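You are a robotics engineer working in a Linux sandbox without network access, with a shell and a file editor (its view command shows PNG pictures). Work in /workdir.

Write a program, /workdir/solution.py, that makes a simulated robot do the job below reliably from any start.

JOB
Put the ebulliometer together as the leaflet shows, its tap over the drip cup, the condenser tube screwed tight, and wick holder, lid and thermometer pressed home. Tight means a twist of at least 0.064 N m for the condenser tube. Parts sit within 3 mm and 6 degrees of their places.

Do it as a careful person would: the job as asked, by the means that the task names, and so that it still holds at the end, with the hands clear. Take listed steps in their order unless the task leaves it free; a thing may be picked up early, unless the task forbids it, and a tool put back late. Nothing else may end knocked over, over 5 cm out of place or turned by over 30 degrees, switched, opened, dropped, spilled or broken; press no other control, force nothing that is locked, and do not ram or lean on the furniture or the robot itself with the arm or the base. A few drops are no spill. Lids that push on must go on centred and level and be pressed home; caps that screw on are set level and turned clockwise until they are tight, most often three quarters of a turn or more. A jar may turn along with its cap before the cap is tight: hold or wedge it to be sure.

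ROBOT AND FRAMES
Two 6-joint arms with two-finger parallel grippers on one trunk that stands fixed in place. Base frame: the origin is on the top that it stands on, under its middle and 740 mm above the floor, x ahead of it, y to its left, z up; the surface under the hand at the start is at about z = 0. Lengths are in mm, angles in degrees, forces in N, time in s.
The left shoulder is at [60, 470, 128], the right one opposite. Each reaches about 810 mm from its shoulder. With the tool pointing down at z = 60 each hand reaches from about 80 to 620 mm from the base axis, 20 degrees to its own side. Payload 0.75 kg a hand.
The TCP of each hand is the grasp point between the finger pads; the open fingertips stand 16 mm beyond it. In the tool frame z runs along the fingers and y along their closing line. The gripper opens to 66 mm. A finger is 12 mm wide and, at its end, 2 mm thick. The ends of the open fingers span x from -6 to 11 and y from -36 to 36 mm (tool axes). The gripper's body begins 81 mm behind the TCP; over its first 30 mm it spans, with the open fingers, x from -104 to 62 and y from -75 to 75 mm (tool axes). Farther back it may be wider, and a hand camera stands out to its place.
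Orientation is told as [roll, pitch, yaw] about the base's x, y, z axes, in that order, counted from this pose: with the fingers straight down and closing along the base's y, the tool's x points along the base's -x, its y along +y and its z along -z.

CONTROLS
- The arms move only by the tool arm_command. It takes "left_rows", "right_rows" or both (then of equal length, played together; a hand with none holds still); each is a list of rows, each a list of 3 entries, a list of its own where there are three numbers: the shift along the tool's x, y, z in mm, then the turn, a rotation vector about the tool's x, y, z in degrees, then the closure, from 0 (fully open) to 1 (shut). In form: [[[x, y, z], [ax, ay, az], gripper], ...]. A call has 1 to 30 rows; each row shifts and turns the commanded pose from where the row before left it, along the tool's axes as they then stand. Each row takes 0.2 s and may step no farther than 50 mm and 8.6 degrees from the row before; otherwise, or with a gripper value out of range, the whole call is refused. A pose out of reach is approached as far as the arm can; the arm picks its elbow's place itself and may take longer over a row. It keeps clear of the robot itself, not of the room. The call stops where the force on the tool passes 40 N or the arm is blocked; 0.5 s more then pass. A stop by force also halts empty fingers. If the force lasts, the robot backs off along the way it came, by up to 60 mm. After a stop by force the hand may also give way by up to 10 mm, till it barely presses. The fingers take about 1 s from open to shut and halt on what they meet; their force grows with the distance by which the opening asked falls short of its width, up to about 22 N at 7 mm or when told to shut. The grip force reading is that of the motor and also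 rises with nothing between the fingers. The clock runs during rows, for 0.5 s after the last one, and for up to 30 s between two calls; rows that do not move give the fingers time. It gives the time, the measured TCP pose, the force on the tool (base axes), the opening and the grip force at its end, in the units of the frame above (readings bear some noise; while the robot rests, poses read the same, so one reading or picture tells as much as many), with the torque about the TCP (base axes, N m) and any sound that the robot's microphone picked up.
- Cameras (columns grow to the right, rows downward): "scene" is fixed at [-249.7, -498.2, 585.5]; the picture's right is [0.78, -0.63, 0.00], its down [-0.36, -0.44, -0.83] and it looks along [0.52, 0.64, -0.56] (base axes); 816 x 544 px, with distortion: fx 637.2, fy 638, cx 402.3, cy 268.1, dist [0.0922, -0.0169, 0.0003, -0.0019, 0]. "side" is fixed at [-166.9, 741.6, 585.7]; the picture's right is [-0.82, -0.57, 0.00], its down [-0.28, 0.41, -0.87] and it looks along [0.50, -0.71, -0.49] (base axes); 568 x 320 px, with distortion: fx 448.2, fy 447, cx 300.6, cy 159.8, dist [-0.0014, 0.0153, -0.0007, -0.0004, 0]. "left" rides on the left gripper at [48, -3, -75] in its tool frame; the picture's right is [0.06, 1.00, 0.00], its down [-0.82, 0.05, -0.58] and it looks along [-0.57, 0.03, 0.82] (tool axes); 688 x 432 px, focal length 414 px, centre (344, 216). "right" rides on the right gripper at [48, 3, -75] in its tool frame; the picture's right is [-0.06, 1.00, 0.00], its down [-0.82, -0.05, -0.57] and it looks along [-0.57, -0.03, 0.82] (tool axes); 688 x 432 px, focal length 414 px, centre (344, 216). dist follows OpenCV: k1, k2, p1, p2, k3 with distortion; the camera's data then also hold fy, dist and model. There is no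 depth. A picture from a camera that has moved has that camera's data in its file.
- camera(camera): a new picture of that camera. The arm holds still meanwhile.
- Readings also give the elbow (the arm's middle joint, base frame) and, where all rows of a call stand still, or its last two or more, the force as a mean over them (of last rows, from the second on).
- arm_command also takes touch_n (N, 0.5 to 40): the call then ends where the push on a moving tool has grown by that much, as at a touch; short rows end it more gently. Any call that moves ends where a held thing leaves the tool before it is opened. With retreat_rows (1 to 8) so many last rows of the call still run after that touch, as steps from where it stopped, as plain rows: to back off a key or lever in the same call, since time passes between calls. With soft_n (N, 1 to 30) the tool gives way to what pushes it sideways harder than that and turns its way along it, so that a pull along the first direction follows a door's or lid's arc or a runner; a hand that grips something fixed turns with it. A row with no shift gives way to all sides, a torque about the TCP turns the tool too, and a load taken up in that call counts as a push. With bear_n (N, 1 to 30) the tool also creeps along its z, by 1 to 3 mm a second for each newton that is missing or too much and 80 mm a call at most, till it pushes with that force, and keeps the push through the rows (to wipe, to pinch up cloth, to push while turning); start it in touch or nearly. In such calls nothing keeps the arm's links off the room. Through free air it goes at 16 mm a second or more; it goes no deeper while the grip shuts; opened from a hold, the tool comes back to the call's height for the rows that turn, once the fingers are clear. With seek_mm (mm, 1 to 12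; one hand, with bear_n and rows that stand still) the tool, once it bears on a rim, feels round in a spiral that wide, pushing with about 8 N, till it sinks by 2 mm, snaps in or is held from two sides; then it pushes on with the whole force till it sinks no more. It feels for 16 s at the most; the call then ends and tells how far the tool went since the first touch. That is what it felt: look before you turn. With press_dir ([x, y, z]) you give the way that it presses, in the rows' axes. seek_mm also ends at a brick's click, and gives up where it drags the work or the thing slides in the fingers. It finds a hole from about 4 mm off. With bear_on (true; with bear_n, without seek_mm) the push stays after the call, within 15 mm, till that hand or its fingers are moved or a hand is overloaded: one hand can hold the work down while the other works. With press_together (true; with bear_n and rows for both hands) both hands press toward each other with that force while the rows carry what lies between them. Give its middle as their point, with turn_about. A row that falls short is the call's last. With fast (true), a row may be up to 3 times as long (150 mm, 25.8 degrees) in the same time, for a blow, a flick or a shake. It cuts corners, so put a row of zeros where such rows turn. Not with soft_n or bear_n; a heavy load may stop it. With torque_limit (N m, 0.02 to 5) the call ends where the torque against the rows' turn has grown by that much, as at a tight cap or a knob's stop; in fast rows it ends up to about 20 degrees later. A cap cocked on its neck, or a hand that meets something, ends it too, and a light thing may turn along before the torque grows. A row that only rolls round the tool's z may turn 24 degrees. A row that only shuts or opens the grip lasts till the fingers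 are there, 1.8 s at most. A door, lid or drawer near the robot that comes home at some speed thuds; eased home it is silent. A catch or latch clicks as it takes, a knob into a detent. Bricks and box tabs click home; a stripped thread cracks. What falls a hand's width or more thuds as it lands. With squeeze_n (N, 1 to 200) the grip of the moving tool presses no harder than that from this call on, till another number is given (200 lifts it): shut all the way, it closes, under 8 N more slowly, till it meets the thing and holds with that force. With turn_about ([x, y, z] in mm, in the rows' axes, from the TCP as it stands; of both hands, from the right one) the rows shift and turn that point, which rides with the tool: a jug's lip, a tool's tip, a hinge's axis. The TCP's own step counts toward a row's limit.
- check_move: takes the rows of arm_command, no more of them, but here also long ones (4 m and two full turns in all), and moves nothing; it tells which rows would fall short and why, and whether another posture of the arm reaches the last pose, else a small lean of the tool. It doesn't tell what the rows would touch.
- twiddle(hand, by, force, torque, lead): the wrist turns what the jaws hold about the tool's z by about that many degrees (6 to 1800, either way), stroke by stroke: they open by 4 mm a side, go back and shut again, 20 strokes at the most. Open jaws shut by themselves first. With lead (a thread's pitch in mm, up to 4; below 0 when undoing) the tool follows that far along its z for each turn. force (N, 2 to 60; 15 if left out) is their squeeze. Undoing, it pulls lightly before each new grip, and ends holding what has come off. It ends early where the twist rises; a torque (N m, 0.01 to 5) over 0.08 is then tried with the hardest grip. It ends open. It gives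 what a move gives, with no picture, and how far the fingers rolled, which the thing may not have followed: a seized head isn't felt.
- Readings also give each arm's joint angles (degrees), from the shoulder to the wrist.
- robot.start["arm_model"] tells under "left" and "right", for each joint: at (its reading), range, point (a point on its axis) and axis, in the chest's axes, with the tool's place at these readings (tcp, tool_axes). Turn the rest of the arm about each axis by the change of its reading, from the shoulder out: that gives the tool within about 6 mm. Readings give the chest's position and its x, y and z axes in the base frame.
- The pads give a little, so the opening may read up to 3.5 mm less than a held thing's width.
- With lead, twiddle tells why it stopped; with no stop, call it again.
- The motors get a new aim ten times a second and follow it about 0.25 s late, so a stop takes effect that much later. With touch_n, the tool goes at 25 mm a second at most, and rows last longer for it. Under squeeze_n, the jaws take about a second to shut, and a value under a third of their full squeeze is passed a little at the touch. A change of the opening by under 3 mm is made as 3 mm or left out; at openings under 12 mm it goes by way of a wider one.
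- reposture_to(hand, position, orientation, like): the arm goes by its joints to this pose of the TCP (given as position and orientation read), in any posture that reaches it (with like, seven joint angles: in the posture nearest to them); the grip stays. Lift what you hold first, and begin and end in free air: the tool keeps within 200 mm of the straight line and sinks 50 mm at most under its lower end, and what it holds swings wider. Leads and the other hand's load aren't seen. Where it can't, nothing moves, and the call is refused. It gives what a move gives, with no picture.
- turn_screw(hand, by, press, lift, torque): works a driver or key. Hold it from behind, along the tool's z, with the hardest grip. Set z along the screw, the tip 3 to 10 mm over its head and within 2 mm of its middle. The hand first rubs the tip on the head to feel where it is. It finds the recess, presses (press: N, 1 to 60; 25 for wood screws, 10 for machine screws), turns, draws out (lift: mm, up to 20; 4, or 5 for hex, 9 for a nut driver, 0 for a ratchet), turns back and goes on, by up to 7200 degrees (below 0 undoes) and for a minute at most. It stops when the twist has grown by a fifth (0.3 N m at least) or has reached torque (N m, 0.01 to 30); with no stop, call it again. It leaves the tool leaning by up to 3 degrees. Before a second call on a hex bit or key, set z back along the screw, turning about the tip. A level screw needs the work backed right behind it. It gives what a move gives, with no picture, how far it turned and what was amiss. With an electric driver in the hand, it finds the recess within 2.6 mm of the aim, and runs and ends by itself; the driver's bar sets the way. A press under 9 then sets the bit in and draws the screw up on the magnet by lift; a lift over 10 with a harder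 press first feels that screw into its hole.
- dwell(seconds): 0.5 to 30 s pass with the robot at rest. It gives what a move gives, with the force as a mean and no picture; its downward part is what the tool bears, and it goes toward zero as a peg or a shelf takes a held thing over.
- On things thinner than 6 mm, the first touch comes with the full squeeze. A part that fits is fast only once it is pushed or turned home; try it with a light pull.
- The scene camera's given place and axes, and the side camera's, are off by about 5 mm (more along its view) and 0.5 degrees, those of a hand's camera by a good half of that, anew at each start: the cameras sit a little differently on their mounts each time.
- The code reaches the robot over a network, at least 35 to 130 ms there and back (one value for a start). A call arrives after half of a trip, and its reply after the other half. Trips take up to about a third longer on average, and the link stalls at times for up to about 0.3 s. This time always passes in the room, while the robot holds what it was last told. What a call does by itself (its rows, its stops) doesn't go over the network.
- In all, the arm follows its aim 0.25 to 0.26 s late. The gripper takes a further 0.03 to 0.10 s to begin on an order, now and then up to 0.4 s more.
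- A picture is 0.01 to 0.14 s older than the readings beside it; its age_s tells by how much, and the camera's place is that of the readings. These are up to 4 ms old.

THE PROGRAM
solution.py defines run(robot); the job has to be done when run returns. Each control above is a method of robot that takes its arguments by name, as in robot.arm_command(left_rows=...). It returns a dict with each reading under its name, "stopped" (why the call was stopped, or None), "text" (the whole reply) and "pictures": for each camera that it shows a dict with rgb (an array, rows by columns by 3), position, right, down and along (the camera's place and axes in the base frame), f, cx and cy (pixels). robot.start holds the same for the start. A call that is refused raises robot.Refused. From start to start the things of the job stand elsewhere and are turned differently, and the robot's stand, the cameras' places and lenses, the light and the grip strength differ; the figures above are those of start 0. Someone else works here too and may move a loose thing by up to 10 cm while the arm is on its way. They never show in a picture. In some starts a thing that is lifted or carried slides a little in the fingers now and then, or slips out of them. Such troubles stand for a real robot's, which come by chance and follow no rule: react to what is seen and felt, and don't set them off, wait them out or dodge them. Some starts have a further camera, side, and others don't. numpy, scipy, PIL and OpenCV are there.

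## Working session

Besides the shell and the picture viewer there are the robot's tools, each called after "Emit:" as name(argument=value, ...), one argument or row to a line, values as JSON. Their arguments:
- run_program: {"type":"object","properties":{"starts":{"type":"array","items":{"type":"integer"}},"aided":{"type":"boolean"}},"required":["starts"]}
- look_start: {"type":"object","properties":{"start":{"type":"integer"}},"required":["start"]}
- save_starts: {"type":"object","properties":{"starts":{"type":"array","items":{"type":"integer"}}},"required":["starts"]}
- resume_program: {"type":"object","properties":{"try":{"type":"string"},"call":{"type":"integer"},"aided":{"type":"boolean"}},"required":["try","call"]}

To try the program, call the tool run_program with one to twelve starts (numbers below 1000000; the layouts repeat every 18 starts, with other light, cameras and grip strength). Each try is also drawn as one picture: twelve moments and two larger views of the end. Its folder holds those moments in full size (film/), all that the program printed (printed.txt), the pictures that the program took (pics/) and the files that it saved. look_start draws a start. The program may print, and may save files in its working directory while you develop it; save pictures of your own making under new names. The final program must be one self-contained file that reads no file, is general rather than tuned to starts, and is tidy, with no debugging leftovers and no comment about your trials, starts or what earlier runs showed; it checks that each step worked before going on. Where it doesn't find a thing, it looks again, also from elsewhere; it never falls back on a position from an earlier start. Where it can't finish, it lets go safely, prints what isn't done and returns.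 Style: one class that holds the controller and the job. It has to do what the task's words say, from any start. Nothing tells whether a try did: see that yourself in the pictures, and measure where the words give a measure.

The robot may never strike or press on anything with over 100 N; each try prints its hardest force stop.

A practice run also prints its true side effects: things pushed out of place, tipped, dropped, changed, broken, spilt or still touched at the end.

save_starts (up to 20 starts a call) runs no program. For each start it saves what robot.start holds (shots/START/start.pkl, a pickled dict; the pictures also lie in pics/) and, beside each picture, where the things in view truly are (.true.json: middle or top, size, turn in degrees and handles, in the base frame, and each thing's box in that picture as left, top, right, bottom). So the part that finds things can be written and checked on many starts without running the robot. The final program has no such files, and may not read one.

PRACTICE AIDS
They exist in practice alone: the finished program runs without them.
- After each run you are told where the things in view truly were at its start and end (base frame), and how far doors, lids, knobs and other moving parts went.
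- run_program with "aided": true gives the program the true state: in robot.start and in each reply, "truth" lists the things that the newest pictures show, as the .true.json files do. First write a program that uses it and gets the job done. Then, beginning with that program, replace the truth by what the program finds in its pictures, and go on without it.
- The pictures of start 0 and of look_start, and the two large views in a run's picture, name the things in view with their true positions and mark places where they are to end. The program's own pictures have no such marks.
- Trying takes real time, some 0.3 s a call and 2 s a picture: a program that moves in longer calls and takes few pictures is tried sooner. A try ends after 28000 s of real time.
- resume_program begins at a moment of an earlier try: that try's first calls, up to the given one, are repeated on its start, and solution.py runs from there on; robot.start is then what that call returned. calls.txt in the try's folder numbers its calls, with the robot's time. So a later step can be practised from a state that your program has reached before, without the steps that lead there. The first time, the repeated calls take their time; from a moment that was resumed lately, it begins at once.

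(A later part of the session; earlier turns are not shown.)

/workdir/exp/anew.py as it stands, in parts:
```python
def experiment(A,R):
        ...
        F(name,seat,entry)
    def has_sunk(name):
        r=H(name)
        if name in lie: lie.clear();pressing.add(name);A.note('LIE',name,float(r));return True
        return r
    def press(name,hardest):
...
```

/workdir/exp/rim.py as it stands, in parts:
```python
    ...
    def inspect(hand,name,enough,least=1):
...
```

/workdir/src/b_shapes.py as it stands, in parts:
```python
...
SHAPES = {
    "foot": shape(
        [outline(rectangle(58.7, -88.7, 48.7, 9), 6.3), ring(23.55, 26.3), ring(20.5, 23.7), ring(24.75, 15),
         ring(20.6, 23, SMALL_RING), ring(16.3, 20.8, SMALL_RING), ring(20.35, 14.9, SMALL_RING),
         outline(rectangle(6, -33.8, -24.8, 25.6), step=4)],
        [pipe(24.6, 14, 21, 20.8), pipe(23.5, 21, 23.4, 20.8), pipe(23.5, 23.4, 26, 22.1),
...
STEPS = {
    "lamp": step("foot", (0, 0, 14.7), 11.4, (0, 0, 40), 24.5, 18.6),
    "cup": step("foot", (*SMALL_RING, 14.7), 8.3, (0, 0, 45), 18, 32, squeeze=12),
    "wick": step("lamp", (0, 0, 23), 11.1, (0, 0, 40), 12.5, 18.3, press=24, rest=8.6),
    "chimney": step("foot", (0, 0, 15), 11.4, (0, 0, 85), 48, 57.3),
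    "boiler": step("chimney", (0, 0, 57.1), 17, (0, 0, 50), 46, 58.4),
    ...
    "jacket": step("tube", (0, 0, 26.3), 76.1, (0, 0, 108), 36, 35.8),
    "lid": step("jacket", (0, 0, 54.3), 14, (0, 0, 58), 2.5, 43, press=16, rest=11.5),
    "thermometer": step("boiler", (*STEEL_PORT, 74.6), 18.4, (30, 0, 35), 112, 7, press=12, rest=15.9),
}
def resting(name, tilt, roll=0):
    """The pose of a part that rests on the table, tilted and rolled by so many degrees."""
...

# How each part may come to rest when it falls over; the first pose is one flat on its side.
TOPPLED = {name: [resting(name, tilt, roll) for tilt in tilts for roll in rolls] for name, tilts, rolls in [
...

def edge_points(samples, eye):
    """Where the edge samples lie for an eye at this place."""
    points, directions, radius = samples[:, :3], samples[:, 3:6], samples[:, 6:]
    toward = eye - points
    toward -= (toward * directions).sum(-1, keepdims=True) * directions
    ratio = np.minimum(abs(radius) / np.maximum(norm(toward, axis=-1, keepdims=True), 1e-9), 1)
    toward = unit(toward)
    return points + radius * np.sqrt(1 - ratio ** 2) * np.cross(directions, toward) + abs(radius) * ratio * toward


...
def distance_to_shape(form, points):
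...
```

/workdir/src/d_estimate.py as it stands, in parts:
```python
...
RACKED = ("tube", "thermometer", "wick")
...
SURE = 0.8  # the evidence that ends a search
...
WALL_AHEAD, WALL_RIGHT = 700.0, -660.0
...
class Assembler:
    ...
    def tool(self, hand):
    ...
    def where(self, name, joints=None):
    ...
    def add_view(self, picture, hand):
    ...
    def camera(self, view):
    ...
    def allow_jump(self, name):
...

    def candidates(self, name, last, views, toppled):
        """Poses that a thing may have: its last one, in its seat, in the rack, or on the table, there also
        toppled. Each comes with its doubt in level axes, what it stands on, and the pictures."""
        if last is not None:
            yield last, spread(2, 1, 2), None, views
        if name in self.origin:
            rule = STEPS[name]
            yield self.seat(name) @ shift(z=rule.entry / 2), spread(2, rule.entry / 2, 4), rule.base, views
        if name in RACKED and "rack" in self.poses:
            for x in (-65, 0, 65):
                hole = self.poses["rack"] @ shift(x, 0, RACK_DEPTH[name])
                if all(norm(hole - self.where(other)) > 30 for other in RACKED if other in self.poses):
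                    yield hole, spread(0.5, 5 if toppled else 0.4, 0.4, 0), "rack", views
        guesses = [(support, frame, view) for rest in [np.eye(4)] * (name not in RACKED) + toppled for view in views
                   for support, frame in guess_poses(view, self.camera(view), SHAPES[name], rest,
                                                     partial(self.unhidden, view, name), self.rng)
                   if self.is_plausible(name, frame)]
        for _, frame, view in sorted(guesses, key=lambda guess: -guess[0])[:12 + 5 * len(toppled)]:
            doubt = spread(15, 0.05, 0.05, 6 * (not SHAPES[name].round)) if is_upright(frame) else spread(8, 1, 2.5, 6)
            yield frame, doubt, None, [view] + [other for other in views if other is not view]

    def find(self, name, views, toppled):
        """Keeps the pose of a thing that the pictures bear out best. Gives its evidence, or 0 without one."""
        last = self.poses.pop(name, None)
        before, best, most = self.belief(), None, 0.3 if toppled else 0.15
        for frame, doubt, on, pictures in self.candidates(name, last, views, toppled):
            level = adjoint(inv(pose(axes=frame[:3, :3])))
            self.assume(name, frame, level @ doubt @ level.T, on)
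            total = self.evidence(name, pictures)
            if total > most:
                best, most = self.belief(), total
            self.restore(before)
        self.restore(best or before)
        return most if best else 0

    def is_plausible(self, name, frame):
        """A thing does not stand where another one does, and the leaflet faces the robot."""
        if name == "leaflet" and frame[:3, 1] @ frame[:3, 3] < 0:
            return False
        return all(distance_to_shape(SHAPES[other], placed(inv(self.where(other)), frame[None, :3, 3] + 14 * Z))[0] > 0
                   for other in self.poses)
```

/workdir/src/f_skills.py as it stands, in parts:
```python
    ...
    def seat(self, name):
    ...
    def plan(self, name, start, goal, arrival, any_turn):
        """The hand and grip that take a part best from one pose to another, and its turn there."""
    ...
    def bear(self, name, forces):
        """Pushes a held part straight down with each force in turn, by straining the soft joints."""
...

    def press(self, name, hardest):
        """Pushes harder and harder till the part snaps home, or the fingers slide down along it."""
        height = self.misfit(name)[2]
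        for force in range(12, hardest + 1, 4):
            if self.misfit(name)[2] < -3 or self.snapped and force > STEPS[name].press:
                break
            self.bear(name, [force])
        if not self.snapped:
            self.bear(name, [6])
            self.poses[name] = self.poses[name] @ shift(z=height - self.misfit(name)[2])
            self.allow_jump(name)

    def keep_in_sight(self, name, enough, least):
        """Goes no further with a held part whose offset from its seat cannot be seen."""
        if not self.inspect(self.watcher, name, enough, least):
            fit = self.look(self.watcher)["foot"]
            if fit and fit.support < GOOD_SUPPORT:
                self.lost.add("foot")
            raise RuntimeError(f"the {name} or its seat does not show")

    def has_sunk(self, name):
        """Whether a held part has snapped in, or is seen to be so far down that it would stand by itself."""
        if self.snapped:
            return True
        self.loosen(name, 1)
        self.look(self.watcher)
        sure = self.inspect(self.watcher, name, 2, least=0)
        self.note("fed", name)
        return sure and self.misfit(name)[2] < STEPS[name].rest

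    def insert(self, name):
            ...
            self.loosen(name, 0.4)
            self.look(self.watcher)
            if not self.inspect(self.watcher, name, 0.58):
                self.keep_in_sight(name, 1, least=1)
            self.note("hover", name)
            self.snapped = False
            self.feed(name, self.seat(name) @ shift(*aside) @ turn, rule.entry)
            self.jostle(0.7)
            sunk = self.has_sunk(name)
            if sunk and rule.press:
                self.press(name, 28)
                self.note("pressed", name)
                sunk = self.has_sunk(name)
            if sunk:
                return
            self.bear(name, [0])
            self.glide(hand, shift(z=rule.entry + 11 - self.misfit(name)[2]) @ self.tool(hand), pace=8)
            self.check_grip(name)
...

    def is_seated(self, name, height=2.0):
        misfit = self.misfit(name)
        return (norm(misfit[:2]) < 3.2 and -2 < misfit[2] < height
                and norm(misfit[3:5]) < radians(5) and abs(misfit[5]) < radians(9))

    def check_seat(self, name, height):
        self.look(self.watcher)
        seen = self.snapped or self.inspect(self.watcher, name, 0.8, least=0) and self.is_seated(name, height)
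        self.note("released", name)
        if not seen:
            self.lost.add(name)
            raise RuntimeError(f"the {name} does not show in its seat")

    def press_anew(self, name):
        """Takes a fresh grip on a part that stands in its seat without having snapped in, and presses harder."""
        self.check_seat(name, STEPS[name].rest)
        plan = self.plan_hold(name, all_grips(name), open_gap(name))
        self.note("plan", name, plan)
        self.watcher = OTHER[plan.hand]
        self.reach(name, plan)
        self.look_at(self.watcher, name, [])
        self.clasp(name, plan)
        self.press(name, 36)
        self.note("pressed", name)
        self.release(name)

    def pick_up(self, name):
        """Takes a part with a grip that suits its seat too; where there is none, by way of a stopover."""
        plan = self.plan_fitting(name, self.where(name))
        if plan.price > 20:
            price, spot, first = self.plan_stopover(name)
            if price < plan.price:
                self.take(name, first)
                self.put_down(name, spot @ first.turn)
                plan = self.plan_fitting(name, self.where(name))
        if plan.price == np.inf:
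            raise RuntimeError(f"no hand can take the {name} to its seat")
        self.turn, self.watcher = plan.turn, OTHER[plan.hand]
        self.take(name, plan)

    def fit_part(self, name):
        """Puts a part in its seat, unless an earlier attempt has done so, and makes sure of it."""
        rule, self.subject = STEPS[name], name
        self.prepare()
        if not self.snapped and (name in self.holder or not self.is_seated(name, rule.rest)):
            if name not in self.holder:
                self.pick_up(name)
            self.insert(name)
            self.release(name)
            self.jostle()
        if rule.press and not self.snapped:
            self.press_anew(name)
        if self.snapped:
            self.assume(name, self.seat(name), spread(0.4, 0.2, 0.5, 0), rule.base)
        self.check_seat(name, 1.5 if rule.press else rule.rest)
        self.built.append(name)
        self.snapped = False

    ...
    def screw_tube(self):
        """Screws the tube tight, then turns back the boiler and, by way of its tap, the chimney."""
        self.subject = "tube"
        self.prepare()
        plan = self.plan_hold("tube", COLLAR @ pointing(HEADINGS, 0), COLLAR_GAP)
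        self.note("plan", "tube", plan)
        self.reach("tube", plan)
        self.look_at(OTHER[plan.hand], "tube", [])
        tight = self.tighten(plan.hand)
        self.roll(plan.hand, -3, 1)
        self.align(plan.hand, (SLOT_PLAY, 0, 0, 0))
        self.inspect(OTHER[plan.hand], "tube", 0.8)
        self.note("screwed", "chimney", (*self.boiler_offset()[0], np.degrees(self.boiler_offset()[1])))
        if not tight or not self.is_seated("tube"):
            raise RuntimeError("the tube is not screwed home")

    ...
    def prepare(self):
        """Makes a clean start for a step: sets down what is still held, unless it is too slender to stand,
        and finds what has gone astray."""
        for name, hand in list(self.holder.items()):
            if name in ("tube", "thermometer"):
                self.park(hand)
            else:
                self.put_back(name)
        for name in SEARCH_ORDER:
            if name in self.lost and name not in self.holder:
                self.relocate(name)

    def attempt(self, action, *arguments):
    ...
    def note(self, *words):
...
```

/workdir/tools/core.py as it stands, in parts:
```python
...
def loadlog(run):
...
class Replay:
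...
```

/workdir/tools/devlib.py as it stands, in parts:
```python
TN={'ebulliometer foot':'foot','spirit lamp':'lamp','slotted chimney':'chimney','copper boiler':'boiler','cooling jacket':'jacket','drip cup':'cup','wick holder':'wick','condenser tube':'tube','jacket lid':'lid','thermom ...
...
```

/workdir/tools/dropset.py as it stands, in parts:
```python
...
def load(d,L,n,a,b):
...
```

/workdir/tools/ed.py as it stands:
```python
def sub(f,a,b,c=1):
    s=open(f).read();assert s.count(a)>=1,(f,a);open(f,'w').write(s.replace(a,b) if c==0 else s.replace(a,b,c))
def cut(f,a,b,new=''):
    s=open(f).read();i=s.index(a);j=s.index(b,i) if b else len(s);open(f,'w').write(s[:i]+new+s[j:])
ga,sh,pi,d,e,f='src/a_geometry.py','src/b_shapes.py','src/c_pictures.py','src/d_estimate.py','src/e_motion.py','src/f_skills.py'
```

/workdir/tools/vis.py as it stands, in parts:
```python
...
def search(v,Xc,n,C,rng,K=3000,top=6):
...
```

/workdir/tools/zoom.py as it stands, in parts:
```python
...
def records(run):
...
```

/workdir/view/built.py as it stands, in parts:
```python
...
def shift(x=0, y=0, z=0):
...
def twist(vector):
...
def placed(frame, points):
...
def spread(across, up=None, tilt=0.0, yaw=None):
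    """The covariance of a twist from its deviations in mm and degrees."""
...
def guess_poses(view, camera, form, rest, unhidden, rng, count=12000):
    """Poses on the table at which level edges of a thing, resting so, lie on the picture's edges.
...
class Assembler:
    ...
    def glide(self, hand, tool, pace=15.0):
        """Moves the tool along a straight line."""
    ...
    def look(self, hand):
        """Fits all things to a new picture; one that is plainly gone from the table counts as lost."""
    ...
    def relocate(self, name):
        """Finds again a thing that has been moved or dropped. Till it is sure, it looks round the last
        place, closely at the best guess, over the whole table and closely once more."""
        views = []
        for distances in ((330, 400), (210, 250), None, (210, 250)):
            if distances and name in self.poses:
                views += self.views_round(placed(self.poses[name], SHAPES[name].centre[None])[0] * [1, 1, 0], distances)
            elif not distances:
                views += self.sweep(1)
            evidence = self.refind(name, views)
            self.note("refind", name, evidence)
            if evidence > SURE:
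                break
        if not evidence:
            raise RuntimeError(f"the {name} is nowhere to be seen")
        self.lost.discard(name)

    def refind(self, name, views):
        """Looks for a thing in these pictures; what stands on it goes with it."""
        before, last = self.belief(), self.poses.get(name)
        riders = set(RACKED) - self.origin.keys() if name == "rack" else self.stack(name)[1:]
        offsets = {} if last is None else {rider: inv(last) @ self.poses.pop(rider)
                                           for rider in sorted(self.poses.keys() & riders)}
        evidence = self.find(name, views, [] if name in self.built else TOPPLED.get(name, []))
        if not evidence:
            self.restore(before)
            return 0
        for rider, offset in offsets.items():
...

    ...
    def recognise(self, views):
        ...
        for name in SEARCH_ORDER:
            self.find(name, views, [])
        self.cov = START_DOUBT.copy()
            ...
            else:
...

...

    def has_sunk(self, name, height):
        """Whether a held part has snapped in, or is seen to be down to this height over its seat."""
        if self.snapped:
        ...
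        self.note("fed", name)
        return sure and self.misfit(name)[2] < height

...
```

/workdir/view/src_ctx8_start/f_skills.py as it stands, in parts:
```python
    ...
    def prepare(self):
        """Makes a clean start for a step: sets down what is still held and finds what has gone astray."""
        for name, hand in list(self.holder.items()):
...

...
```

```bash
cd /workdir && ls runs/031_start114/*.pkl | tr '\n' ' '; cat > tools/grab.py <<'EOF'
# grab.py run checkpoint out : replays from a checkpoint and stores the state at each refind
exec(open('/workdir/tools/core.py').read())
Assembler.note=lambda *a:None
L=loadlog(sys.argv[1]);n=int(sys.argv[2]);d=sorted(glob.glob('/workdir/runs/%03d_start%s'%(int(sys.argv[1].split(':')[0]),sys.argv[1].split(':')[1])))[0]
R=Replay(L);A=Assembler(R);vars(A).update(pickle.load(open(d+'/state_%d.pkl'%n,'rb')));R.i=n
A.reading=[r for k,a,r in L[:n+1] if k!='camera'][-1]
out=[];F=A.refind
def refind(name,views):
    out.append((name,list(views),deepcopy({k:v for k,v in vars(A).items() if k not in('robot','open_view') and not callable(v)}),deepcopy(R.truth)))
    e=F(name,views);print(R.i,name,len(views),e,flush=True);return e
A.refind=refind
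try: A.attempt(A.fit_part,sys.argv[3])
except End: pass
pickle.dump(out,open(sys.argv[4],'wb'))
EOF
```

```text
runs/031_start114/log.pkl runs/031_start114/records.pkl runs/031_start114/state_143.pkl runs/031_start114/state_52.pkl runs/031_start114/state_525.pkl runs/031_start114/state_568.pkl runs/031_start114/state_615.pkl runs/031_start114/state_662.pkl runs/031_start114/state_724.pkl runs/031_start114/state_98.pkl 
```

```bash
cd /workdir && f(){ grep -v " view " runs/031_start$1/notes.txt | grep -n " $2 \|TROUBLE\|STOP" | cut -d: -f2- | cut -c1-165; }; f 113 thermometer | grep -v " feed " | tail -32 | head -26; echo; f 120 wick | grep -v " feed " | head -44 | tail -36
```

```text
#193 STOP None HEARD snap
#387 STOP stopped in row 4 (left hand): the torque grew by the amount asked; the commanded pose is now the measured one HEARD None
#540 STOP None HEARD snap
#546 1043s plan thermometer right lean -60 price 2.3 way [  0.   0. -55.]
#564 1064s arrived thermometer w[-21.  -19.7  38.3] a[1.4 1.  0. ] sd 0.89 T[-22.6 -18.1  38.4] tilt 2 yaw -15 F[-0.4 -6.8 -1.9] gap 5.7
#573 1083s hover thermometer w[ 2.4  1.4 28.9] a[-0.5  0.1  0. ] sd 0.57 T[ 3.4  0.9 29.4] tilt 0 yaw -15 F[-0.2 -6.6 -2.8] gap 5.7
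#573 1083s RIM thermometer w[ 2.4  1.4 28.9] a[-0.5  0.1  0. ] sd 0.57 T[ 3.4  0.9 29.4] tilt 0 yaw -15 F[-0.2 -6.6 -2.8] gap 5.7
#578 1089s bear thermometer w[-21.1   1.3  17.4] a[-0.9  0.3  0. ] sd 0.58 x 8.0  F[0.3 6.  3.7] gap 5.7
#579 1090s fed thermometer w[-22.4   0.9  17.4] a[-0.9 -0.1  0. ] sd 1.98 T[-20.6   0.9  18.4] tilt 1 yaw -14 F[0.3 6.  3.7] gap 5.7
#579 1090s LIE thermometer w[-22.4   0.9  17.4] a[-0.9 -0.1  0. ] sd 1.98 T[-20.6   0.9  18.4] tilt 1 yaw -14 0.0 F[0.3 6.  3.7] gap 5.7
#580 1091s bear thermometer w[-26.6  -0.5   4.9] a[-0.5 -1.5  0. ] sd 1.99 x 12.0  F[-1.   1.3  3.2] gap 5.7
#581 1092s bear thermometer w[-37.4  -5.5 -25.3] a[ 1.3 -4.6  0. ] sd 2.00 x 16.0  F[ 0.6 -2.5  1. ] gap 5.7
#582 1093s bear thermometer w[-39.2  -8.4 -33.8] a[ 1.7 -5.6  0. ] sd 2.00 x 6.0  F[-1.3  1.8  2.7] gap 5.7
#582 1093s pressed thermometer w[-35.8  -4.1  17.2] a[ 1.7 -5.6  0. ] sd 9.52 T[-31.6  -1.1 -34.6] tilt 6 yaw -14 F[-1.3  1.8  2.7] gap 5.7
#592 1110s fed thermometer w[-38.2  -5.   11.5] a[ 1.  -7.1  0. ] sd 3.81 T[-31.6  -1.1 -39.6] tilt 6 yaw -14 F[-1.  -1.6  1.8] gap 5.7
#593 1111s bear thermometer w[-37.6  -6.2  12.3] a[ 1.2 -7.2  0. ] sd 3.81 x 0.0  F[ -0.5 -11.5  -4.1] gap 5.7
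#613 1161s TROUBLE  the thermometer or its seat does not show
#630 1201s TROUBLE  the thermometer or its seat does not show
#646 1240s TROUBLE  the thermometer or its seat does not show
#662 1277s TROUBLE  the thermometer or its seat does not show
#678 1315s TROUBLE  the thermometer or its seat does not show
#688 STOP stopped in row 1 (right hand): the force on the tool passed its limit at 40 N (the readings are from after the stop); the commanded pose is now the measure
#690 1335s bear thermometer w[ 118.4 -341.5  -96.7] a[0.  0.8 0. ] sd 3.35 x 2.0  F[-0.3 -0.3  1.7] gap 5.8
#691 1336s bear thermometer w[ 118.2 -341.5  -96.7] a[-0.   0.6  0. ] sd 3.35 x 0.0  F[ 0.4 -1.3  0.4] gap 5.8

#206 652s LIE wick w[ 1.5  7.4 10.8] a[-1.2  0.5  0. ] sd 1.22 T[ 1.  8. 11.] tilt 0 yaw 48 0.0 F[-0.9 -2.6  6.3] gap 17.6
#207 654s bear wick w[ 1.5  7.3 10.6] a[-1.4  0.5  0. ] sd 1.22 x 12.0  F[ 0.7  3.1 12.4] gap 17.6
#208 655s bear wick w[ 1.5  7.2 10.5] a[-1.4  0.4  0. ] sd 1.22 x 16.0  F[-0.7  0.9 14.1] gap 17.6
#209 656s bear wick w[1.8 7.2 9.3] a[-1.8  0.4  0. ] sd 1.22 x 20.0  F[ 2.8  3.2 17.5] gap 17.6
#210 657s bear wick w[2.1 6.4 5.5] a[-1.8  0.7  0. ] sd 1.21 x 24.0  F[ 0.   2.7 17.5] gap 17.6
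#211 659s bear wick w[2.5 5.7 2. ] a[-2.3  1.   0. ] sd 1.21 x 28.0  F[-0.8  3.  20.1] gap 17.6
#212 660s bear wick w[2.2 5.7 2. ] a[-1.9  1.1  0. ] sd 1.21 x 6.0  F[-0.2 -2.6  9.1] gap 17.6
#212 660s pressed wick w[ 2.   5.9 10.8] a[-1.9  1.1  0. ] sd 5.44 T[ 1.  8. 11.] tilt 1 yaw 48 F[-0.2 -2.6  9.1] gap 17.6
#215 665s fed wick w[ 1.8  6.5 11. ] a[-2.8  2.6  0. ] sd 1.26 T[ 1.  8. 11.] tilt 1 yaw 48 F[-0.7 -1.   8.8] gap 17.6
#216 667s bear wick w[ 1.8  6.5 11. ] a[-2.6  2.7  0. ] sd 1.26 x 0.0  F[ 0.8 -0.4  1.8] gap 17.6
#236 696s hover wick w[ 1.3  1.8 25.4] a[ 2.4 -3.8  0. ] sd 1.09 T[ 2.  1. 25.] tilt 5 yaw 49 F[ 0.8  2.2 -1.2] gap 17.6
#244 702s bear wick w[0.2 1.2 8. ] a[ 0.4 -0.2  0. ] sd 1.09 x 8.0  F[-0.8 -2.1  7.2] gap 17.6
#245 703s fed wick w[0.1 0.5 8.5] a[-0.3 -0.1  0. ] sd 1.44 T[0. 0. 8.] tilt 1 yaw 47 F[-0.8 -2.1  7.2] gap 17.6
#245 703s SKIP wick w[0.1 0.5 8.5] a[-0.3 -0.1  0. ] sd 1.44 T[0. 0. 8.] tilt 1 yaw 47 F[-0.8 -2.1  7.2] gap 17.6
#245 703s pressed wick w[0.1 0.5 8.5] a[-0.3 -0.1  0. ] sd 1.44 T[0. 0. 8.] tilt 1 yaw 47 F[-0.8 -2.1  7.2] gap 17.6
#246 704s fed wick w[-0.   0.5  8.5] a[-0.3 -0.3  0. ] sd 1.55 T[0. 0. 8.] tilt 1 yaw 47 F[-0.8 -2.1  7.2] gap 17.6
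#247 706s bear wick w[0.1 0.5 8.6] a[-0.3 -0.4  0. ] sd 1.55 x 2.0  F[0.7 1.8 4.2] gap 17.6
#248 707s bear wick w[0.1 0.5 8.8] a[-0.2 -0.2  0. ] sd 1.55 x 0.0  F[-2.3 -3.  -0.9] gap 17.6
#261 722s released wick w[0.9 0.6 8.8] a[-0.2 -0.1  0. ] sd 2.50 T[163.  93. -41.] tilt 90 yaw -2
#261 722s TROUBLE  the wick does not show in its seat
#276 746s refind wick w[151.6  99.  -29.5] a[ 53.7 -20.1   0. ] sd 5.78 T[163.  93. -41.] tilt 90 yaw -2 0.42
#283 765s refind wick w[151.6  99.1 -29.5] a[ 53.7 -20.    0. ] sd 5.75 T[163.  93. -41.] tilt 90 yaw -2 0.41
#331 839s refind wick w[151.9  99.1 -29.5] a[ 53.7 -20.    0. ] sd 5.75 T[163.  93. -41.] tilt 90 yaw -2 0.78
#345 882s refind wick w[151.7  99.2 -29.5] a[ 53.7 -20.1   0. ] sd 5.73 T[163.  93. -41.] tilt 90 yaw -2 1.26
#345 882s plan wick right lean -60 price 5.0 way [  0.   0. -55.]
#363 916s arrived wick w[-0.1  3.6 47.1] a[ 0.6 -0.7  0. ] sd 1.11 T[ 0.  3. 47.] tilt 1 yaw 0 F[ 0.  -0.6  1.2] gap 17.4
#373 929s hover wick w[-0.2  1.2 22.9] a[-0.2 -0.1  0. ] sd 0.98 T[-1.  1. 23.] tilt 0 yaw 0 F[-0.2 -0.6  3.2] gap 17.4
#383 937s bear wick w[0.6 0.8 3.9] a[-0.2 -0.4  0. ] sd 0.98 x 8.0  F[-2.5  0.3  9.7] gap 17.4
#384 938s fed wick w[0.5 0.6 4.3] a[-0.5 -0.6  0. ] sd 1.28 T[0. 0. 4.] tilt 0 yaw 0 F[-2.5  0.3  9.7] gap 17.4
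#384 938s SKIP wick w[0.5 0.6 4.3] a[-0.5 -0.6  0. ] sd 1.28 T[0. 0. 4.] tilt 0 yaw 0 F[-2.5  0.3  9.7] gap 17.4
#384 938s pressed wick w[0.5 0.6 4.3] a[-0.5 -0.6  0. ] sd 1.28 T[0. 0. 4.] tilt 0 yaw 0 F[-2.5  0.3  9.7] gap 17.4
#385 939s fed wick w[0.8 1.1 4.8] a[-0.6 -0.8  0. ] sd 1.35 T[0. 0. 4.] tilt 0 yaw 0 F[-2.5  0.3  9.7] gap 17.4
#386 940s bear wick w[0.8 1.1 5. ] a[-0.7 -0.9  0. ] sd 1.35 x 2.0  F[-0.4 -2.1  4.7] gap 17.4
#387 941s bear wick w[0.9 1.  5.2] a[-0.7 -1.   0. ] sd 1.35 x 0.0  F[ 1.4 -0.8  0.9] gap 17.4
#399 955s released wick w[-0.   0.   5.3] a[-1.6 -8.2  0. ] sd 1.03 T[-1. -2.  4.] tilt 10 yaw -2
#399 955s TROUBLE  the wick does not show in its seat
```

```bash
cd /workdir && export OMP_NUM_THREADS=1 OPENBLAS_NUM_THREADS=1 && time python3 tools/grab.py 31:114 724 jacket view/g114.pkl; python3 - <<'EOF'
exec(open('tools/ed.py').read())
sub(sh,'press=24, rest=8.6)','press=24, rest=6.5)')
sub(sh,'press=16, rest=11.5)','press=16, rest=5)')
sub(sh,'press=12, rest=15.9)','press=12, rest=9)')
cut(f,'    def press(self','    def keep_in_sight(','''    def press(self, name, hardest):
        """Pushes harder and harder till the part snaps home. Where the hand sinks against a firm push
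        without a snap, it is the fingers that slide along the part."""
        height = self.misfit(name)[2]
        for force in range(12, hardest + 1, 4):
            if self.misfit(name)[2] < -3 or self.snapped and force > STEPS[name].press:
                break
            self.bear(name, [force])
        if not self.snapped:
            firm = self.reading[self.holder[name] + "_contact_force"][2] > 10
            self.bear(name, [6])
            if firm:
                self.poses[name] = self.poses[name] @ shift(z=height - self.misfit(name)[2])
            self.allow_jump(name)

''')
sub(f,'''    def has_sunk(self, name):
        """Whether a held part has snapped in, or is seen to be so far down that it would stand by itself."""''','''    def has_sunk(self, name, height):
        """Whether a held part has snapped in, or is seen to be down to this height over its seat."""''')
sub(f,'self.misfit(name)[2] < STEPS[name].rest','self.misfit(name)[2] < height')
sub(f,'''            sunk = self.has_sunk(name)
            if sunk and''','''            sunk = self.has_sunk(name, rule.entry - 2.5 if rule.press else rule.rest)
            if sunk and''')
sub(f,'sunk = self.has_sunk(name)\n','sunk = self.has_sunk(name, rule.rest)\n')
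cut(f,'    def is_seated(','        self.note("released"','''    def is_seated(self, name, home=False):
        """Whether a part stands in its seat. Till it is pressed or screwed home, it may stand high."""
        misfit, rule = self.misfit(name), STEPS[name]
        height, lean = (2, 5) if home else (rule.rest, 15 if rule.press else 5)
        return (norm(misfit[:2]) < 3.2 and -2 < misfit[2] < height
                and norm(misfit[3:5]) < radians(lean) and abs(misfit[5]) < radians(9))

    def check_seat(self, name, home):
        self.look(self.watcher)
        seen = self.snapped or self.inspect(self.watcher, name, 0.8, least=0) and self.is_seated(name, home)
''')
sub(f,'self.check_seat(name, STEPS[name].rest)','self.check_seat(name, home=False)')
sub(f,'''        self.press(name, 36)
''','''        upright = self.seat(name) @ twist(-self.misfit(name) * [1, 1, 0, 1, 1, 0]) @ inv(self.seat(name))
        self.glide(plan.hand, upright @ self.tool(plan.hand))
        self.press(name, 36)
''')
sub(f,'not self.is_seated(name, rule.rest)):','not self.is_seated(name)):')
sub(f,'self.check_seat(name, 1.5 if rule.press else rule.rest)','self.check_seat(name, home=bool(rule.press))')
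sub(f,'self.is_seated("tube")','self.is_seated("tube", home=True)')
for x in('exp/rim.py','exp/anew.py'):
    sub(x,'''def has_sunk(name):
        r=H(name)''','''def has_sunk(name,height):
        r=H(name,height)''')
EOF
```

```text
Trying again: the right arm was stopped: stopped in row 15 (right hand): the held thing left the tool; the commanded pose is now the measured one.
762 jacket 5 0.41567638963138254
775 jacket 10 0.44935273719730917
824 jacket 33 1.0822134392054528
Trying again: no hand can take the jacket to its seat.
Trying again: no hand can take the jacket to its seat.
Trying again: no hand can take the jacket to its seat.
Trying again: no hand can take the jacket to its seat.
real	0m37.058s
user	0m36.257s
sys	0m0.764s
```

```bash
cd /workdir && export OMP_NUM_THREADS=1 OPENBLAS_NUM_THREADS=1 && cat > tools/propped.py <<'EOF'
exec(open('/workdir/tools/core.py').read())
Assembler.note=lambda *a:None
G=pickle.load(open(sys.argv[1],'rb'))
if len(sys.argv)>2: exec(sys.argv[2])
for name,views,state,T in G:
  for seed in (0,1):
    A=Assembler.__new__(Assembler);vars(A).update(deepcopy(state));A.rng=np.random.default_rng(seed);t=time.time()
    e=A.refind(name,views);P=A.poses[name]
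    print(name,len(views),'ev %.2f'%e,'%.0fs'%(time.time()-t),placed(P,SHAPES[name].centre[None])[0],'tilt %.0f'%np.degrees(np.arccos(P[2,2])),'true',T[name]['centre'],T[name]['tilt'],flush=True)
EOF
python3 tools/propped.py view/g114.pkl "TOPPLED['jacket']+=[resting('jacket',t) for t in (70,80,100,110)];G=G[:2]" > /tmp/a.txt & python3 tools/propped.py view/g114.pkl "TOPPLED['jacket']+=[resting('jacket',t) for t in (75,103)];G=G[:2]" > /tmp/b.txt; wait; cat /tmp/a.txt /tmp/b.txt
```

```text
jacket 5 ev 0.99 6s [217.9   -4.08  26.95] tilt 108 true [216.0, -5.0, 26.0] 108
jacket 5 ev 1.06 6s [217.87  -4.08  26.97] tilt 108 true [216.0, -5.0, 26.0] 108
jacket 10 ev 1.08 9s [217.94  -4.02  26.77] tilt 108 true [216.0, -5.0, 26.0] 108
jacket 10 ev 1.08 9s [218.34  -4.07  26.47] tilt 109 true [216.0, -5.0, 26.0] 108
jacket 5 ev 0.99 4s [218.03  -4.21  25.76] tilt 108 true [216.0, -5.0, 26.0] 108
jacket 5 ev 1.05 4s [218.62  -3.91  24.84] tilt 109 true [216.0, -5.0, 26.0] 108
jacket 10 ev 0.96 6s [218.07  -4.24  25.74] tilt 108 true [216.0, -5.0, 26.0] 108
jacket 10 ev 0.33 6s [-45.28 -42.88  22.7 ] tilt 80 true [216.0, -5.0, 26.0] 108
```

```bash
cd /workdir && export OMP_NUM_THREADS=1 OPENBLAS_NUM_THREADS=1 && python3 - <<'EOF'
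exec(open('tools/ed.py').read())
cut(sh,'# How each part may come to rest','def edge_points','''# How a part may come to rest when it falls: its tilts on the table, first flat on its side; its tilts
# where it leans on something; its rolls; and the heights of the tops on which it may lie.
FOOT_TOP, RACK_TOP = 14.7, 34
FALLS = {
    "lamp": ((90, 122), (20, 35, 105), [0], [FOOT_TOP]),
    "cup": ((87.5, 180), (22, 68, 105), [0], [FOOT_TOP]),
    "wick": ((90, 63), [110], [0], [FOOT_TOP, RACK_TOP]),
    "chimney": ([90], (15, 78, 102), (-90, 90), []),
    "boiler": ((90, 128), [], (0, -60, -120, -180), []),
    "tube": ([95], (60, 70, 80, 110), [0], [FOOT_TOP, RACK_TOP]),
    "jacket": ((90, 180), (70, 80, 100, 110), [0], [FOOT_TOP]),
    "lid": ((90, 180), (20, 160), [0], [FOOT_TOP]),
    "thermometer": ([91.5], (70, 77, 84, 98, 105), [0], [FOOT_TOP, RACK_TOP]),
}
TOPPLED = {name: [resting(name, tilt, roll) for tilt in tilts for roll in rolls]
           for name, (tilts, _, rolls, _) in FALLS.items()}
PROPPED = {name: [resting(name, tilt, roll) for tilt in tilts for roll in rolls]
           + [shift(z=top) @ rest for top in tops for rest in TOPPLED[name] + [np.eye(4)] * (name not in SLENDER)]
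           for name, (_, tilts, rolls, tops) in FALLS.items()}


''')
sub(sh,'''FOOT_TOP, RACK_TOP = 14.7, 34
''','')
sub(sh,'''# How a part may come to rest when''','''SLENDER = ("tube", "thermometer")  # these cannot stand by themselves
FOOT_TOP, RACK_TOP = 14.7, 34.0
# How a part may come to rest when''')
sub(f,'if name in ("tube", "thermometer"):','if name in SLENDER:')
sub(f,'''        """Makes a clean start for a step: sets down what is still held, unless it is too slender to stand,
        and finds what has gone astray."""''','''        """Makes a clean start for a step: sets down what is still held and finds what has gone astray."""''')
sub(d,'''    def candidates(self, name, last, views, toppled):
        """Poses that a thing may have: its last one, in its seat, in the rack, or on the table, there also
        toppled. Each comes''','''    def candidates(self, name, last, views, fallen):
        """Poses that a thing may have: its last one, in its seat, in the rack, on the table, or as it may
        have fallen. Each comes''')
sub(d,'5 if toppled else 0.4','5 if fallen else 0.4')
cut(d,'        guesses = [(support, frame, view) for rest in','            yield frame, doubt, None, [view]','''        rests = [(np.eye(4), False)] * (name not in RACKED)
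        if fallen:
            rests += [(rest, False) for rest in TOPPLED[name]] + [(rest, True) for rest in PROPPED[name]]
        guesses = [(support, frame, view) for rest, propped in rests for view in views
                   for support, frame in guess_poses(view, self.camera(view), SHAPES[name], rest,
                                                     partial(self.unhidden, view, name), self.rng)
                   if self.is_plausible(name, frame, propped)]
        for _, frame, view in sorted(guesses, key=lambda guess: -guess[0])[:7 + 5 * len(rests)]:
            level = frame[2, 2] > 0.999
            doubt = spread(15, 0.05, 0.05, 6 * (not SHAPES[name].round)) if level else spread(8, 1, 2.5, 6)
''')
sub(d,'def find(self, name, views, toppled):','def find(self, name, views, fallen):')
sub(d,'0.3 if toppled else 0.15','0.3 if fallen else 0.15')
sub(d,'self.candidates(name, last, views, toppled)','self.candidates(name, last, views, fallen)')
cut(d,'    def is_plausible(',None,'''    def is_plausible(self, name, frame, propped):
        """A thing lies on the table's side of the wall and not where another one does; a propped one lies
        by its prop, and the leaflet faces the robot."""
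        if name == "leaflet" and frame[:3, 1] @ frame[:3, 3] < 0:
            return False
        points = np.vstack([frame[:3, 3] + 14 * Z, placed(frame, SHAPES[name].centre[None])])
        apart = np.min([(np.inf, np.inf)] + [distance_to_shape(SHAPES[other], placed(inv(self.where(other)), points))
                                             for other in self.poses], 0)
        return apart[0] > 0 and points[1, 0] < WALL_AHEAD - 25 and not (propped and apart[1] > SHAPES[name].radius)

''')
sub(e,'self.find(name, views, [] if name in self.built else TOPPLED.get(name, []))','self.find(name, views, name in FALLS and name not in self.built)')
sub(e,'self.find(name, views, [])','self.find(name, views, False)')
sub(e,'''            if evidence > SURE:
''','''            if evidence > SURE and distances:
''')
sub(f,'''        if plan.price == np.inf:
            raise RuntimeError(f"no hand can take''','''        if plan.price == np.inf:
            self.lost.add(name)
            raise RuntimeError(f"no hand can take''')
EOF
python3 - <<'EOF'
import glob,json,re
xs=[]
for fn in glob.glob('/workdir/shots/*/pics/*scene*.true.json')+glob.glob('/workdir/shots/*/*.true.json'):
    T=json.load(open(fn));T=T if isinstance(T,list) else T.get('things',[])
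    for t in T:
        if 'leaflet' in t['name']: xs.append(t['centre'][0])
print(len(xs),sorted(xs)[-5:])
EOF
cat > tools/drops.py <<'EOF'
exec(open('/workdir/tools/core.py').read())
import re
Assembler.note=lambda *a:None
mode=sys.argv[1]
if mode=='old':
    for n in PROPPED: PROPPED[n]=PROPPED[n] if n in('tube','thermometer') else []
for run in sys.argv[2:]:
    L=loadlog(run);d=sorted(glob.glob('/workdir/runs/%03d_start%s'%(int(run.split(':')[0]),run.split(':')[1])))[0]
    Rec=pickle.load(open(d+'/records.pkl','rb'));last=0;seen=set()
    for l in open(d+'/notes.txt'):
        if not l.strip(): continue
        n=int(l.split()[0][1:])
        if 'CHECKPOINT' in l: cp=n
        if 'TROUBLE' in l: last=n
        m=re.search(r'refind (\w+) .*tilt (\d+) yaw \S+ ([\d.]+)',l)
        if not m or not last or (last,m.group(1)) in seen or m.group(1) not in FALLS: continue
        name=m.group(1);seen.add((last,name))
        A=Assembler(SimpleNamespace(start=L[0][2]));vars(A).update(pickle.load(open(d+'/state_%d.pkl'%cp,'rb')))
        r=[x for x in Rec if x[0]<=last][-1];A.error={h:e.copy() for h,e in r[4].items()};A.poses=dict(r[5]);A.holder=dict(r[6])
        A.reading=[x for k,a,x in L[:last+1] if k!='camera'][-1]
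        for h in list(A.holder): A.poses[h]=A.where(h)
        A.holder={};A.origin[name]=A.poses[name];V=[];T={}
        for i,(k,a,x) in enumerate(L[:n+1]):
            T.update({TN[t['name']]:t for t in x.get('truth') or [] if t['name'] in TN})
            if i<=last: continue
            if k=='camera': V.append(A.add_view(x['pictures'][a['camera']],a['camera']))
            else: A.reading=x
        t=time.time();e=A.refind(name,V);P=A.poses[name];c=placed(P,SHAPES[name].centre[None])[0]
        print(run,name,len(V),'was',m.group(3),'ev %.2f'%e,'%.0fs'%(time.time()-t),'err %.0f'%norm(c-T[name]['centre']),'tilt %.0f'%np.degrees(np.arccos(P[2,2].clip(-1,1))),'true',T[name]['tilt'],T[name]['centre'][2],flush=True)
EOF
(timeout 560 python3 tools/drops.py new 20:33 20:35 20:39 20:40 20:42 20:43 20:44 20:46 20:47 20:49 > /tmp/a.txt 2>&1 & timeout 560 python3 tools/drops.py new 22:62 22:65 22:67 22:68 22:70 22:75 23:66 23:79 23:84 25:101 29:113 29:122 31:114 31:116 31:119 31:120 > /tmp/b.txt 2>&1; wait); cat /tmp/a.txt /tmp/b.txt
```

```text
16 [619.0, 626.0, 632.0, 634.0, 644.0]
20:33 cup 5 was 1.6 ev 1.60 6s err 7 tilt 0 true 0 19.0
20:33 chimney 5 was 1.28 ev 1.28 36s err 7 tilt 90 true 90 28.0
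20:33 chimney 5 was 1.5 ev 1.50 38s err 6 tilt 90 true 90 28.0
20:33 tube 3 was 0.54 ev 0.70 6s err 9 tilt 95 true 95 10.0
20:35 wick 5 was 0.21 ev 0.97 7s err 4 tilt 0 true 0 49.0
20:35 wick 5 was 0.21 ev 0.00 6s err 15 tilt 1 true 0 49.0
20:35 wick 5 was 0.22 ev 0.58 8s err 4 tilt 0 true 0 49.0
20:35 wick 5 was 0 ev 0.43 7s err 4 tilt 0 true 0 49.0
20:39 lamp 5 was 1.11 ev 1.90 7s err 8 tilt 0 true 0 17.0
20:39 cup 5 was 1.4 ev 1.40 5s err 5 tilt 88 true 88 16.0
20:39 lid 5 was 1.32 ev 1.35 4s err 5 tilt 180 true 180 7.0
20:40 lamp 5 was 0.31 ev 1.30 8s err 2 tilt 90 true 90 19.0
20:40 lamp 3 was 0 ev 0.00 2s err 56 tilt 0 true 90 19.0
20:40 lamp 3 was 0 ev 0.00 2s err 56 tilt 0 true 90 19.0
20:42 chimney 5 was 1.28 ev 1.30 50s err 1 tilt 90 true 90 28.0
20:42 boiler 3 was 0.15 ev 0.00 17s err 194 tilt 0 true 129 25.0
20:42 boiler 3 was 0 ev 0.00 13s err 194 tilt 0 true 129 25.0
20:42 boiler 3 was 0 ev 0.00 12s err 194 tilt 0 true 129 25.0
20:42 boiler 3 was 0 ev 0.00 14s err 194 tilt 0 true 129 25.0
20:43 lamp 5 was 1.08 ev 1.82 7s err 3 tilt 0 true 0 17.0
20:43 boiler 5 was 0.9 ev 0.92 26s err 6 tilt 90 true 90 32.0
20:43 tube 3 was 0 ev 0.00 4s err 275 tilt 0 true 95 10.0
20:43 jacket 5 was 1.29 ev 1.59 7s err 3 tilt 0 true 0 31.0
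20:44 lamp 5 was 0.85 ev 1.66 8s err 6 tilt 120 true 120 17.0
20:44 cup 5 was 1.43 ev 1.43 5s err 7 tilt 89 true 88 16.0
20:44 tube 5 was 0.74 ev 1.02 8s err 2 tilt 95 true 95 10.0
20:44 lid 5 was 2.13 ev 2.13 5s err 4 tilt 0 true 0 7.0
20:46 lamp 5 was 0.68 ev 1.38 8s err 7 tilt 0 true 0 17.0
20:46 lamp 5 was 0.73 ev 1.43 8s err 6 tilt 0 true 0 17.0
20:46 cup 5 was 1.08 ev 1.09 7s err 7 tilt 87 true 88 16.0
20:46 wick 5 was 0 ev 0.44 9s err 6 tilt 60 true 60 44.0
20:46 wick 3 was 0.19 ev 0.00 4s err 13 tilt 2 true 60 44.0
20:46 wick 5 was 0.22 ev 0.00 9s err 13 tilt 2 true 60 44.0
20:46 wick 5 was 0.29 ev 0.00 9s err 13 tilt 2 true 60 44.0
20:47 chimney 5 was 1.61 ev 1.61 29s err 3 tilt 0 true 0 38.0
20:47 chimney 5 was 1.4 ev 1.41 51s err 3 tilt 90 true 90 28.0
20:47 tube 5 was 0.93 ev 1.25 6s err 4 tilt 95 true 95 10.0
20:47 jacket 5 was 1.17 ev 1.50 10s err 3 tilt 90 true 90 18.0
20:49 wick 5 was 0.61 ev 0.53 9s err 5 tilt 89 true 90 10.0
20:49 wick 5 was 0.21 ev 0.00 8s err 244 tilt 6 true 90 10.0
20:49 wick 5 was 0.17 ev 0.00 8s err 247 tilt 9 true 90 10.0
20:49 chimney 5 was 1.46 ev 1.47 31s err 3 tilt 90 true 90 28.0
20:49 tube 5 was 0.9 ev 1.17 8s err 5 tilt 95 true 95 10.0
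22:62 lamp 5 was 0.97 ev 1.73 8s err 5 tilt 0 true 0 17.0
22:62 boiler 5 was 1.11 ev 1.11 27s err 2 tilt 0 true 0 119.0
22:62 thermometer 4 was 1.03 ev 1.36 6s err 4 tilt 0 true 0 105.0
22:65 chimney 5 was 1.68 ev 1.69 30s err 3 tilt 0 true 0 38.0
22:65 chimney 5 was 1.52 ev 1.51 31s err 3 tilt 0 true 0 53.0
Traceback (most recent call last):
  File "/workdir/tools/drops.py", line 19, in <module>
    r=[x for x in Rec if x[0]<=last][-1];A.error={h:e.copy() for h,e in r[4].items()};A.poses=dict(r[5]);A.holder=dict(r[6])
      ~~~~~~~~~~~~~~~~~~~~~~~~~~~~~~^^^^
IndexError: list index out of range
```

```bash
cd /workdir && export OMP_NUM_THREADS=1 OPENBLAS_NUM_THREADS=1 && python3 - <<'EOF'
exec(open('tools/ed.py').read())
cut(d,'    def is_plausible(',None,'''    def is_plausible(self, name, frame, propped):
        """The leaflet faces the robot. Another thing lies well before the wall and not inside a third one;
        if it is propped, it lies by its prop."""
        if name == "leaflet":
            return frame[:3, 1] @ frame[:3, 3] > 0
        points = np.vstack([frame[:3, 3] + 14 * Z, placed(frame, SHAPES[name].centre[None])])
        apart = np.min([(np.inf, np.inf)] + [distance_to_shape(SHAPES[other], placed(inv(self.where(other)), points))
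                                             for other in self.poses], 0)
        return apart[0] > 0 and points[1, 0] < WALL_AHEAD - 25 and not (propped and apart[1] > SHAPES[name].radius)

''')
sub('tools/drops.py',"last=0;seen=set()","last=0;seen=set()\n    if not Rec: continue")
sub('tools/drops.py',"r=[x for x in Rec if x[0]<=last][-1]","r=([x for x in Rec if x[0]<=last] or Rec[:1])[-1]")
EOF
(timeout 560 python3 tools/drops.py new 22:67 22:68 22:70 23:66 23:79 23:84 25:101 > /tmp/a.txt 2>&1 & timeout 560 python3 tools/drops.py new 29:113 29:122 30:114 31:114 31:116 31:119 31:120 > /tmp/b.txt 2>&1; wait); cat /tmp/a.txt /tmp/b.txt
```

```text
22:67 lamp 5 was 0.68 ev 1.39 9s err 3 tilt 0 true 0 17.0
22:67 lamp 5 was 0.4 ev 0.76 9s err 3 tilt 120 true 120 17.0
22:67 boiler 5 was 1.16 ev 1.14 31s err 4 tilt 89 true 90 46.0
22:67 jacket 5 was 0.76 ev 0.94 9s err 4 tilt 0 true 0 204.0
22:68 lamp 5 was 1.13 ev 1.93 6s err 5 tilt 0 true 0 17.0
22:68 lamp 5 was 0.96 ev 1.72 5s err 5 tilt 0 true 0 17.0
22:68 wick 5 was 1.2 ev 1.20 7s err 5 tilt 3 true 0 38.0
22:68 tube 5 was 0.76 ev 0.99 7s err 5 tilt 0 true 0 204.0
22:70 cup 5 was 1.6 ev 1.63 7s err 2 tilt 0 true 0 34.0
22:70 thermometer 3 was 0.65 ev 0.89 4s err 0 tilt 0 true 0 105.0
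23:66 jacket 5 was 1.22 ev 1.19 9s err 10 tilt 91 true 90 18.0
23:79 lamp 3 was 0.97 ev 0.96 4s err 3 tilt 0 true 0 17.0
23:84 jacket 5 was 1.39 ev 1.39 8s err 6 tilt 91 true 90 18.0
25:101 lamp 3 was 1.11 ev 1.11 4s err 4 tilt 0 true 0 17.0
25:101 lamp 5 was 1.17 ev 1.20 9s err 4 tilt 91 true 90 19.0
29:113 lid 5 was 0.35 ev 0.42 6s err 386 tilt 0 true 180 7.0
29:122 wick 5 was 0.57 ev 0.60 9s err 6 tilt 87 true 90 10.0
29:122 chimney 5 was 1.62 ev 1.57 24s err 6 tilt 0 true 0 38.0
30:114 lamp 5 was 1.59 ev 1.59 8s err 3 tilt 0 true 0 17.0
30:114 lamp 5 was 1.8 ev 1.80 7s err 3 tilt 0 true 0 17.0
30:114 lamp 5 was 1.46 ev 1.44 6s err 2 tilt 0 true 0 17.0
31:114 wick 5 was 0.63 ev 0.63 6s err 4 tilt 11 true 12 59.0
31:114 jacket 5 was 0.42 ev 1.09 8s err 2 tilt 109 true 108 26.0
31:116 lamp 5 was 1.29 ev 1.29 7s err 6 tilt 123 true 122 16.0
31:119 cup 5 was 1.53 ev 1.54 6s err 2 tilt 0 true 0 19.0
31:119 thermometer 5 was 1.95 ev 1.93 9s err 4 tilt 91 true 92 6.0
31:120 lamp 5 was 1.25 ev 1.27 8s err 5 tilt 0 true 0 17.0
31:120 wick 5 was 0.42 ev 0.00 8s err 189 tilt 0 true 90 10.0
31:120 jacket 5 was 1.69 ev 1.65 9s err 7 tilt 0 true 0 31.0
31:120 wick 10 was 0.76 ev 1.16 12s err 6 tilt 10 true 10 58.0
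31:120 wick 5 was 0.88 ev 0.88 7s err 6 tilt 9 true 8 58.0
```

```bash
cd /workdir && cat exp/slips.py; echo ----; cat exp/faults.py; echo ----; cat tools/final.py
```

```text
def experiment(A,R):
    s=A.survey;rng=np.random.default_rng(int(abs(R.start['left_position'][0])*10+abs(R.start['right_position'][1])*1000))
    def survey(): s();R.notes.clear();R.notes.append('#0 survey '+' '.join('%s %.0f'%(n[:4],norm((tpose(R.truth[n])-A.poses[n])[:3,3])) for n in A.poses if n in R.truth));A.drawing=2;A.lost and print('lost',A.lost);checkpoint(A,'survey')
    todo=set(rng.choice(list(STEPS),3,replace=False).tolist());carry=A.carry;reloc=A.relocate
    def slip(n,frame):
        if n in todo:
            todo.discard(n);h=A.holder[n]
            for k in range(30):
                up=rng.uniform(10,70);d=unit((A.where('foot')-A.where(n))[:3,3]*[1,1,0])*rng.uniform(0,.8)*up+np.r_[rng.normal(size=2)*(25 if n in RACKED else 5),0]
                t=pose(d+up*Z)@A.tool(h)@twist(np.r_[0,0,0,radians(rng.normal(size=3)*7)]);g=A.joints_for(h,t)
                if joint_margin(g)>0 and A.clearance(h,g[None])[0]>15 and A.route(h,g): A.travel(h,g);break
            A.set_gap(h,OPEN);R.dwell(seconds=1);A.set_gap(h,0);A.check_grip(n)
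        carry(n,frame)
    def relocate(n):
        try: reloc(n)
        finally:
            t=R.truth[n];w=A.where(n);print('  ',n,'truly at',t['centre'],'tilt',t['tilt'],'found miss %.0f tilt %.0f'%(norm(placed(w,np.array([[0,{'boiler':-17,'foot':-20}.get(n,0),SHAPES[n].height/2]]))[0]-t['centre']),np.degrees(np.arccos(w[2,2].clip(-1,1)))))
            checkpoint(A,'relocated '+n)
    A.carry=slip;A.relocate=relocate;A.survey=survey;A.assemble()
----
def experiment(A,R):
    s=A.survey
    def survey(): s();R.notes.clear();R.notes.append('#0 survey '+' '.join('%s %.0f'%(n[:4],norm((tpose(R.truth[n])-A.poses[n])[:3,3])) for n in A.poses if n in R.truth));A.drawing=2;A.lost and print('lost',A.lost)
    A.survey=survey
    rng=np.random.default_rng(int(R.start['left_position'][0]*1000+R.start['right_position'][0]*10))
    unseen={rng.choice(['lamp','cup','chimney','boiler','tube','jacket'])};broken={rng.choice(['wick','lid','thermometer'])};blind={rng.choice(list(STEPS))};turn=rng.choice([-8,8])
    print('forced: unseen',*unseen,'broken',*broken,'blind',*blind,'turn',turn)
    I,P,C,T=A.inspect,A.press,A.confirm,A.aim_tap
    def inspect(hand,name,enough,least=1):
        r=I(hand,name,enough,least)
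        if least==0 and name in unseen: unseen.clear();return False
        return r
    def press(name):
        P(name)
        if A.snapped and name in broken: broken.clear();raise RuntimeError('forced after snap')
    def confirm(name,plan):
        if name in blind:
            blind.clear();A.lost.add(name);A.blind.append(A.where(name)@plan.grip);raise RuntimeError('forced blind')
        C(name,plan)
    todo=[1]
    def aim_tap():
        if todo:
            todo.clear();A.subject='boiler'
            plan=A.plan_hold('boiler',grips(STEPS['boiler'].tips,LEANS[:,None],HEADINGS).reshape(-1,4,4),OPEN);A.note('plan','boiler',plan)
            A.reach('boiler',plan);A.look_at(OTHER[plan.hand],'boiler',[]);A.set_gap(plan.hand,0,squeeze_n=200);A.align(plan.hand,[radians(turn)]*2);A.note('forced','boiler')
        T()
    A.inspect,A.press,A.confirm,A.aim_tap=inspect,press,confirm,aim_tap
    A.assemble()
----
# final.py run... : last true pose of each part against its seat on its base / against the foot
import sys,pickle,glob
exec(open('tools/core.py').read())
for d in sorted(sum((glob.glob('runs/%03d_*'%int(a)) for a in sys.argv[1:]),[]),key=lambda s:(s[:9],int(s.split('start')[1]))):
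    L=pickle.load(open(d+'/log.pkl','rb'));T={};T0={}
    for k,x,r in L:
        for t in r.get('truth') or []:
            if t['name'] in TN: T[TN[t['name']]]=t;T0.setdefault(TN[t['name']],t)
    N={'foot':tpose(T['foot'])};out=[]
    for n,s in STEPS.items():
        N[n]=N[s.base]@s.seat;a=(tpose(T[n])-tpose(T[s.base])@s.seat)[:3,3];b=(tpose(T[n])-N[n])[:3,3]
        out.append('%s %.1f/%.1f'%(n[:2],norm(a),norm(b))+(' t%d'%T[n]['tilt'] if T[n]['tilt']>1 else '')+('' if SHAPES[n].round else ' y%d'%((T[n]['yaw']-T['foot']['yaw']+180)%360-180)))
    print(d[5:].replace('start',''),' '.join(out),'rack %.0f'%norm(np.subtract(T['rack']['centre'],T0['rack']['centre'])))
```

```bash
cd /workdir && grep -l "left the tool" runs/*/printed.txt | tr '\n' ' '; echo; for d in runs/*/; do grep -h "left the tool" $d/calls.txt 2>/dev/null | cut -c1-150 | sed "s|^|${d:5:-1} |"; done | head -30; head -3 runs/031_start114/calls.txt | cut -c1-250
```

```text
runs/018_start15/printed.txt runs/020_start46/printed.txt runs/022_start67/printed.txt runs/022_start68/printed.txt runs/022_start75/printed.txt runs/023_start66/printed.txt runs/023_start79/printed.txt runs/023_start84/printed.txt runs/024_start101/printed.txt runs/025_start101/printed.txt runs/029_start116/printed.txt runs/030_start114/printed.txt runs/031_start114/printed.txt runs/031_start116/printed.txt 
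1 2.2 s arm_command
2 4.8 s arm_command
3 6.9 s arm_command
```

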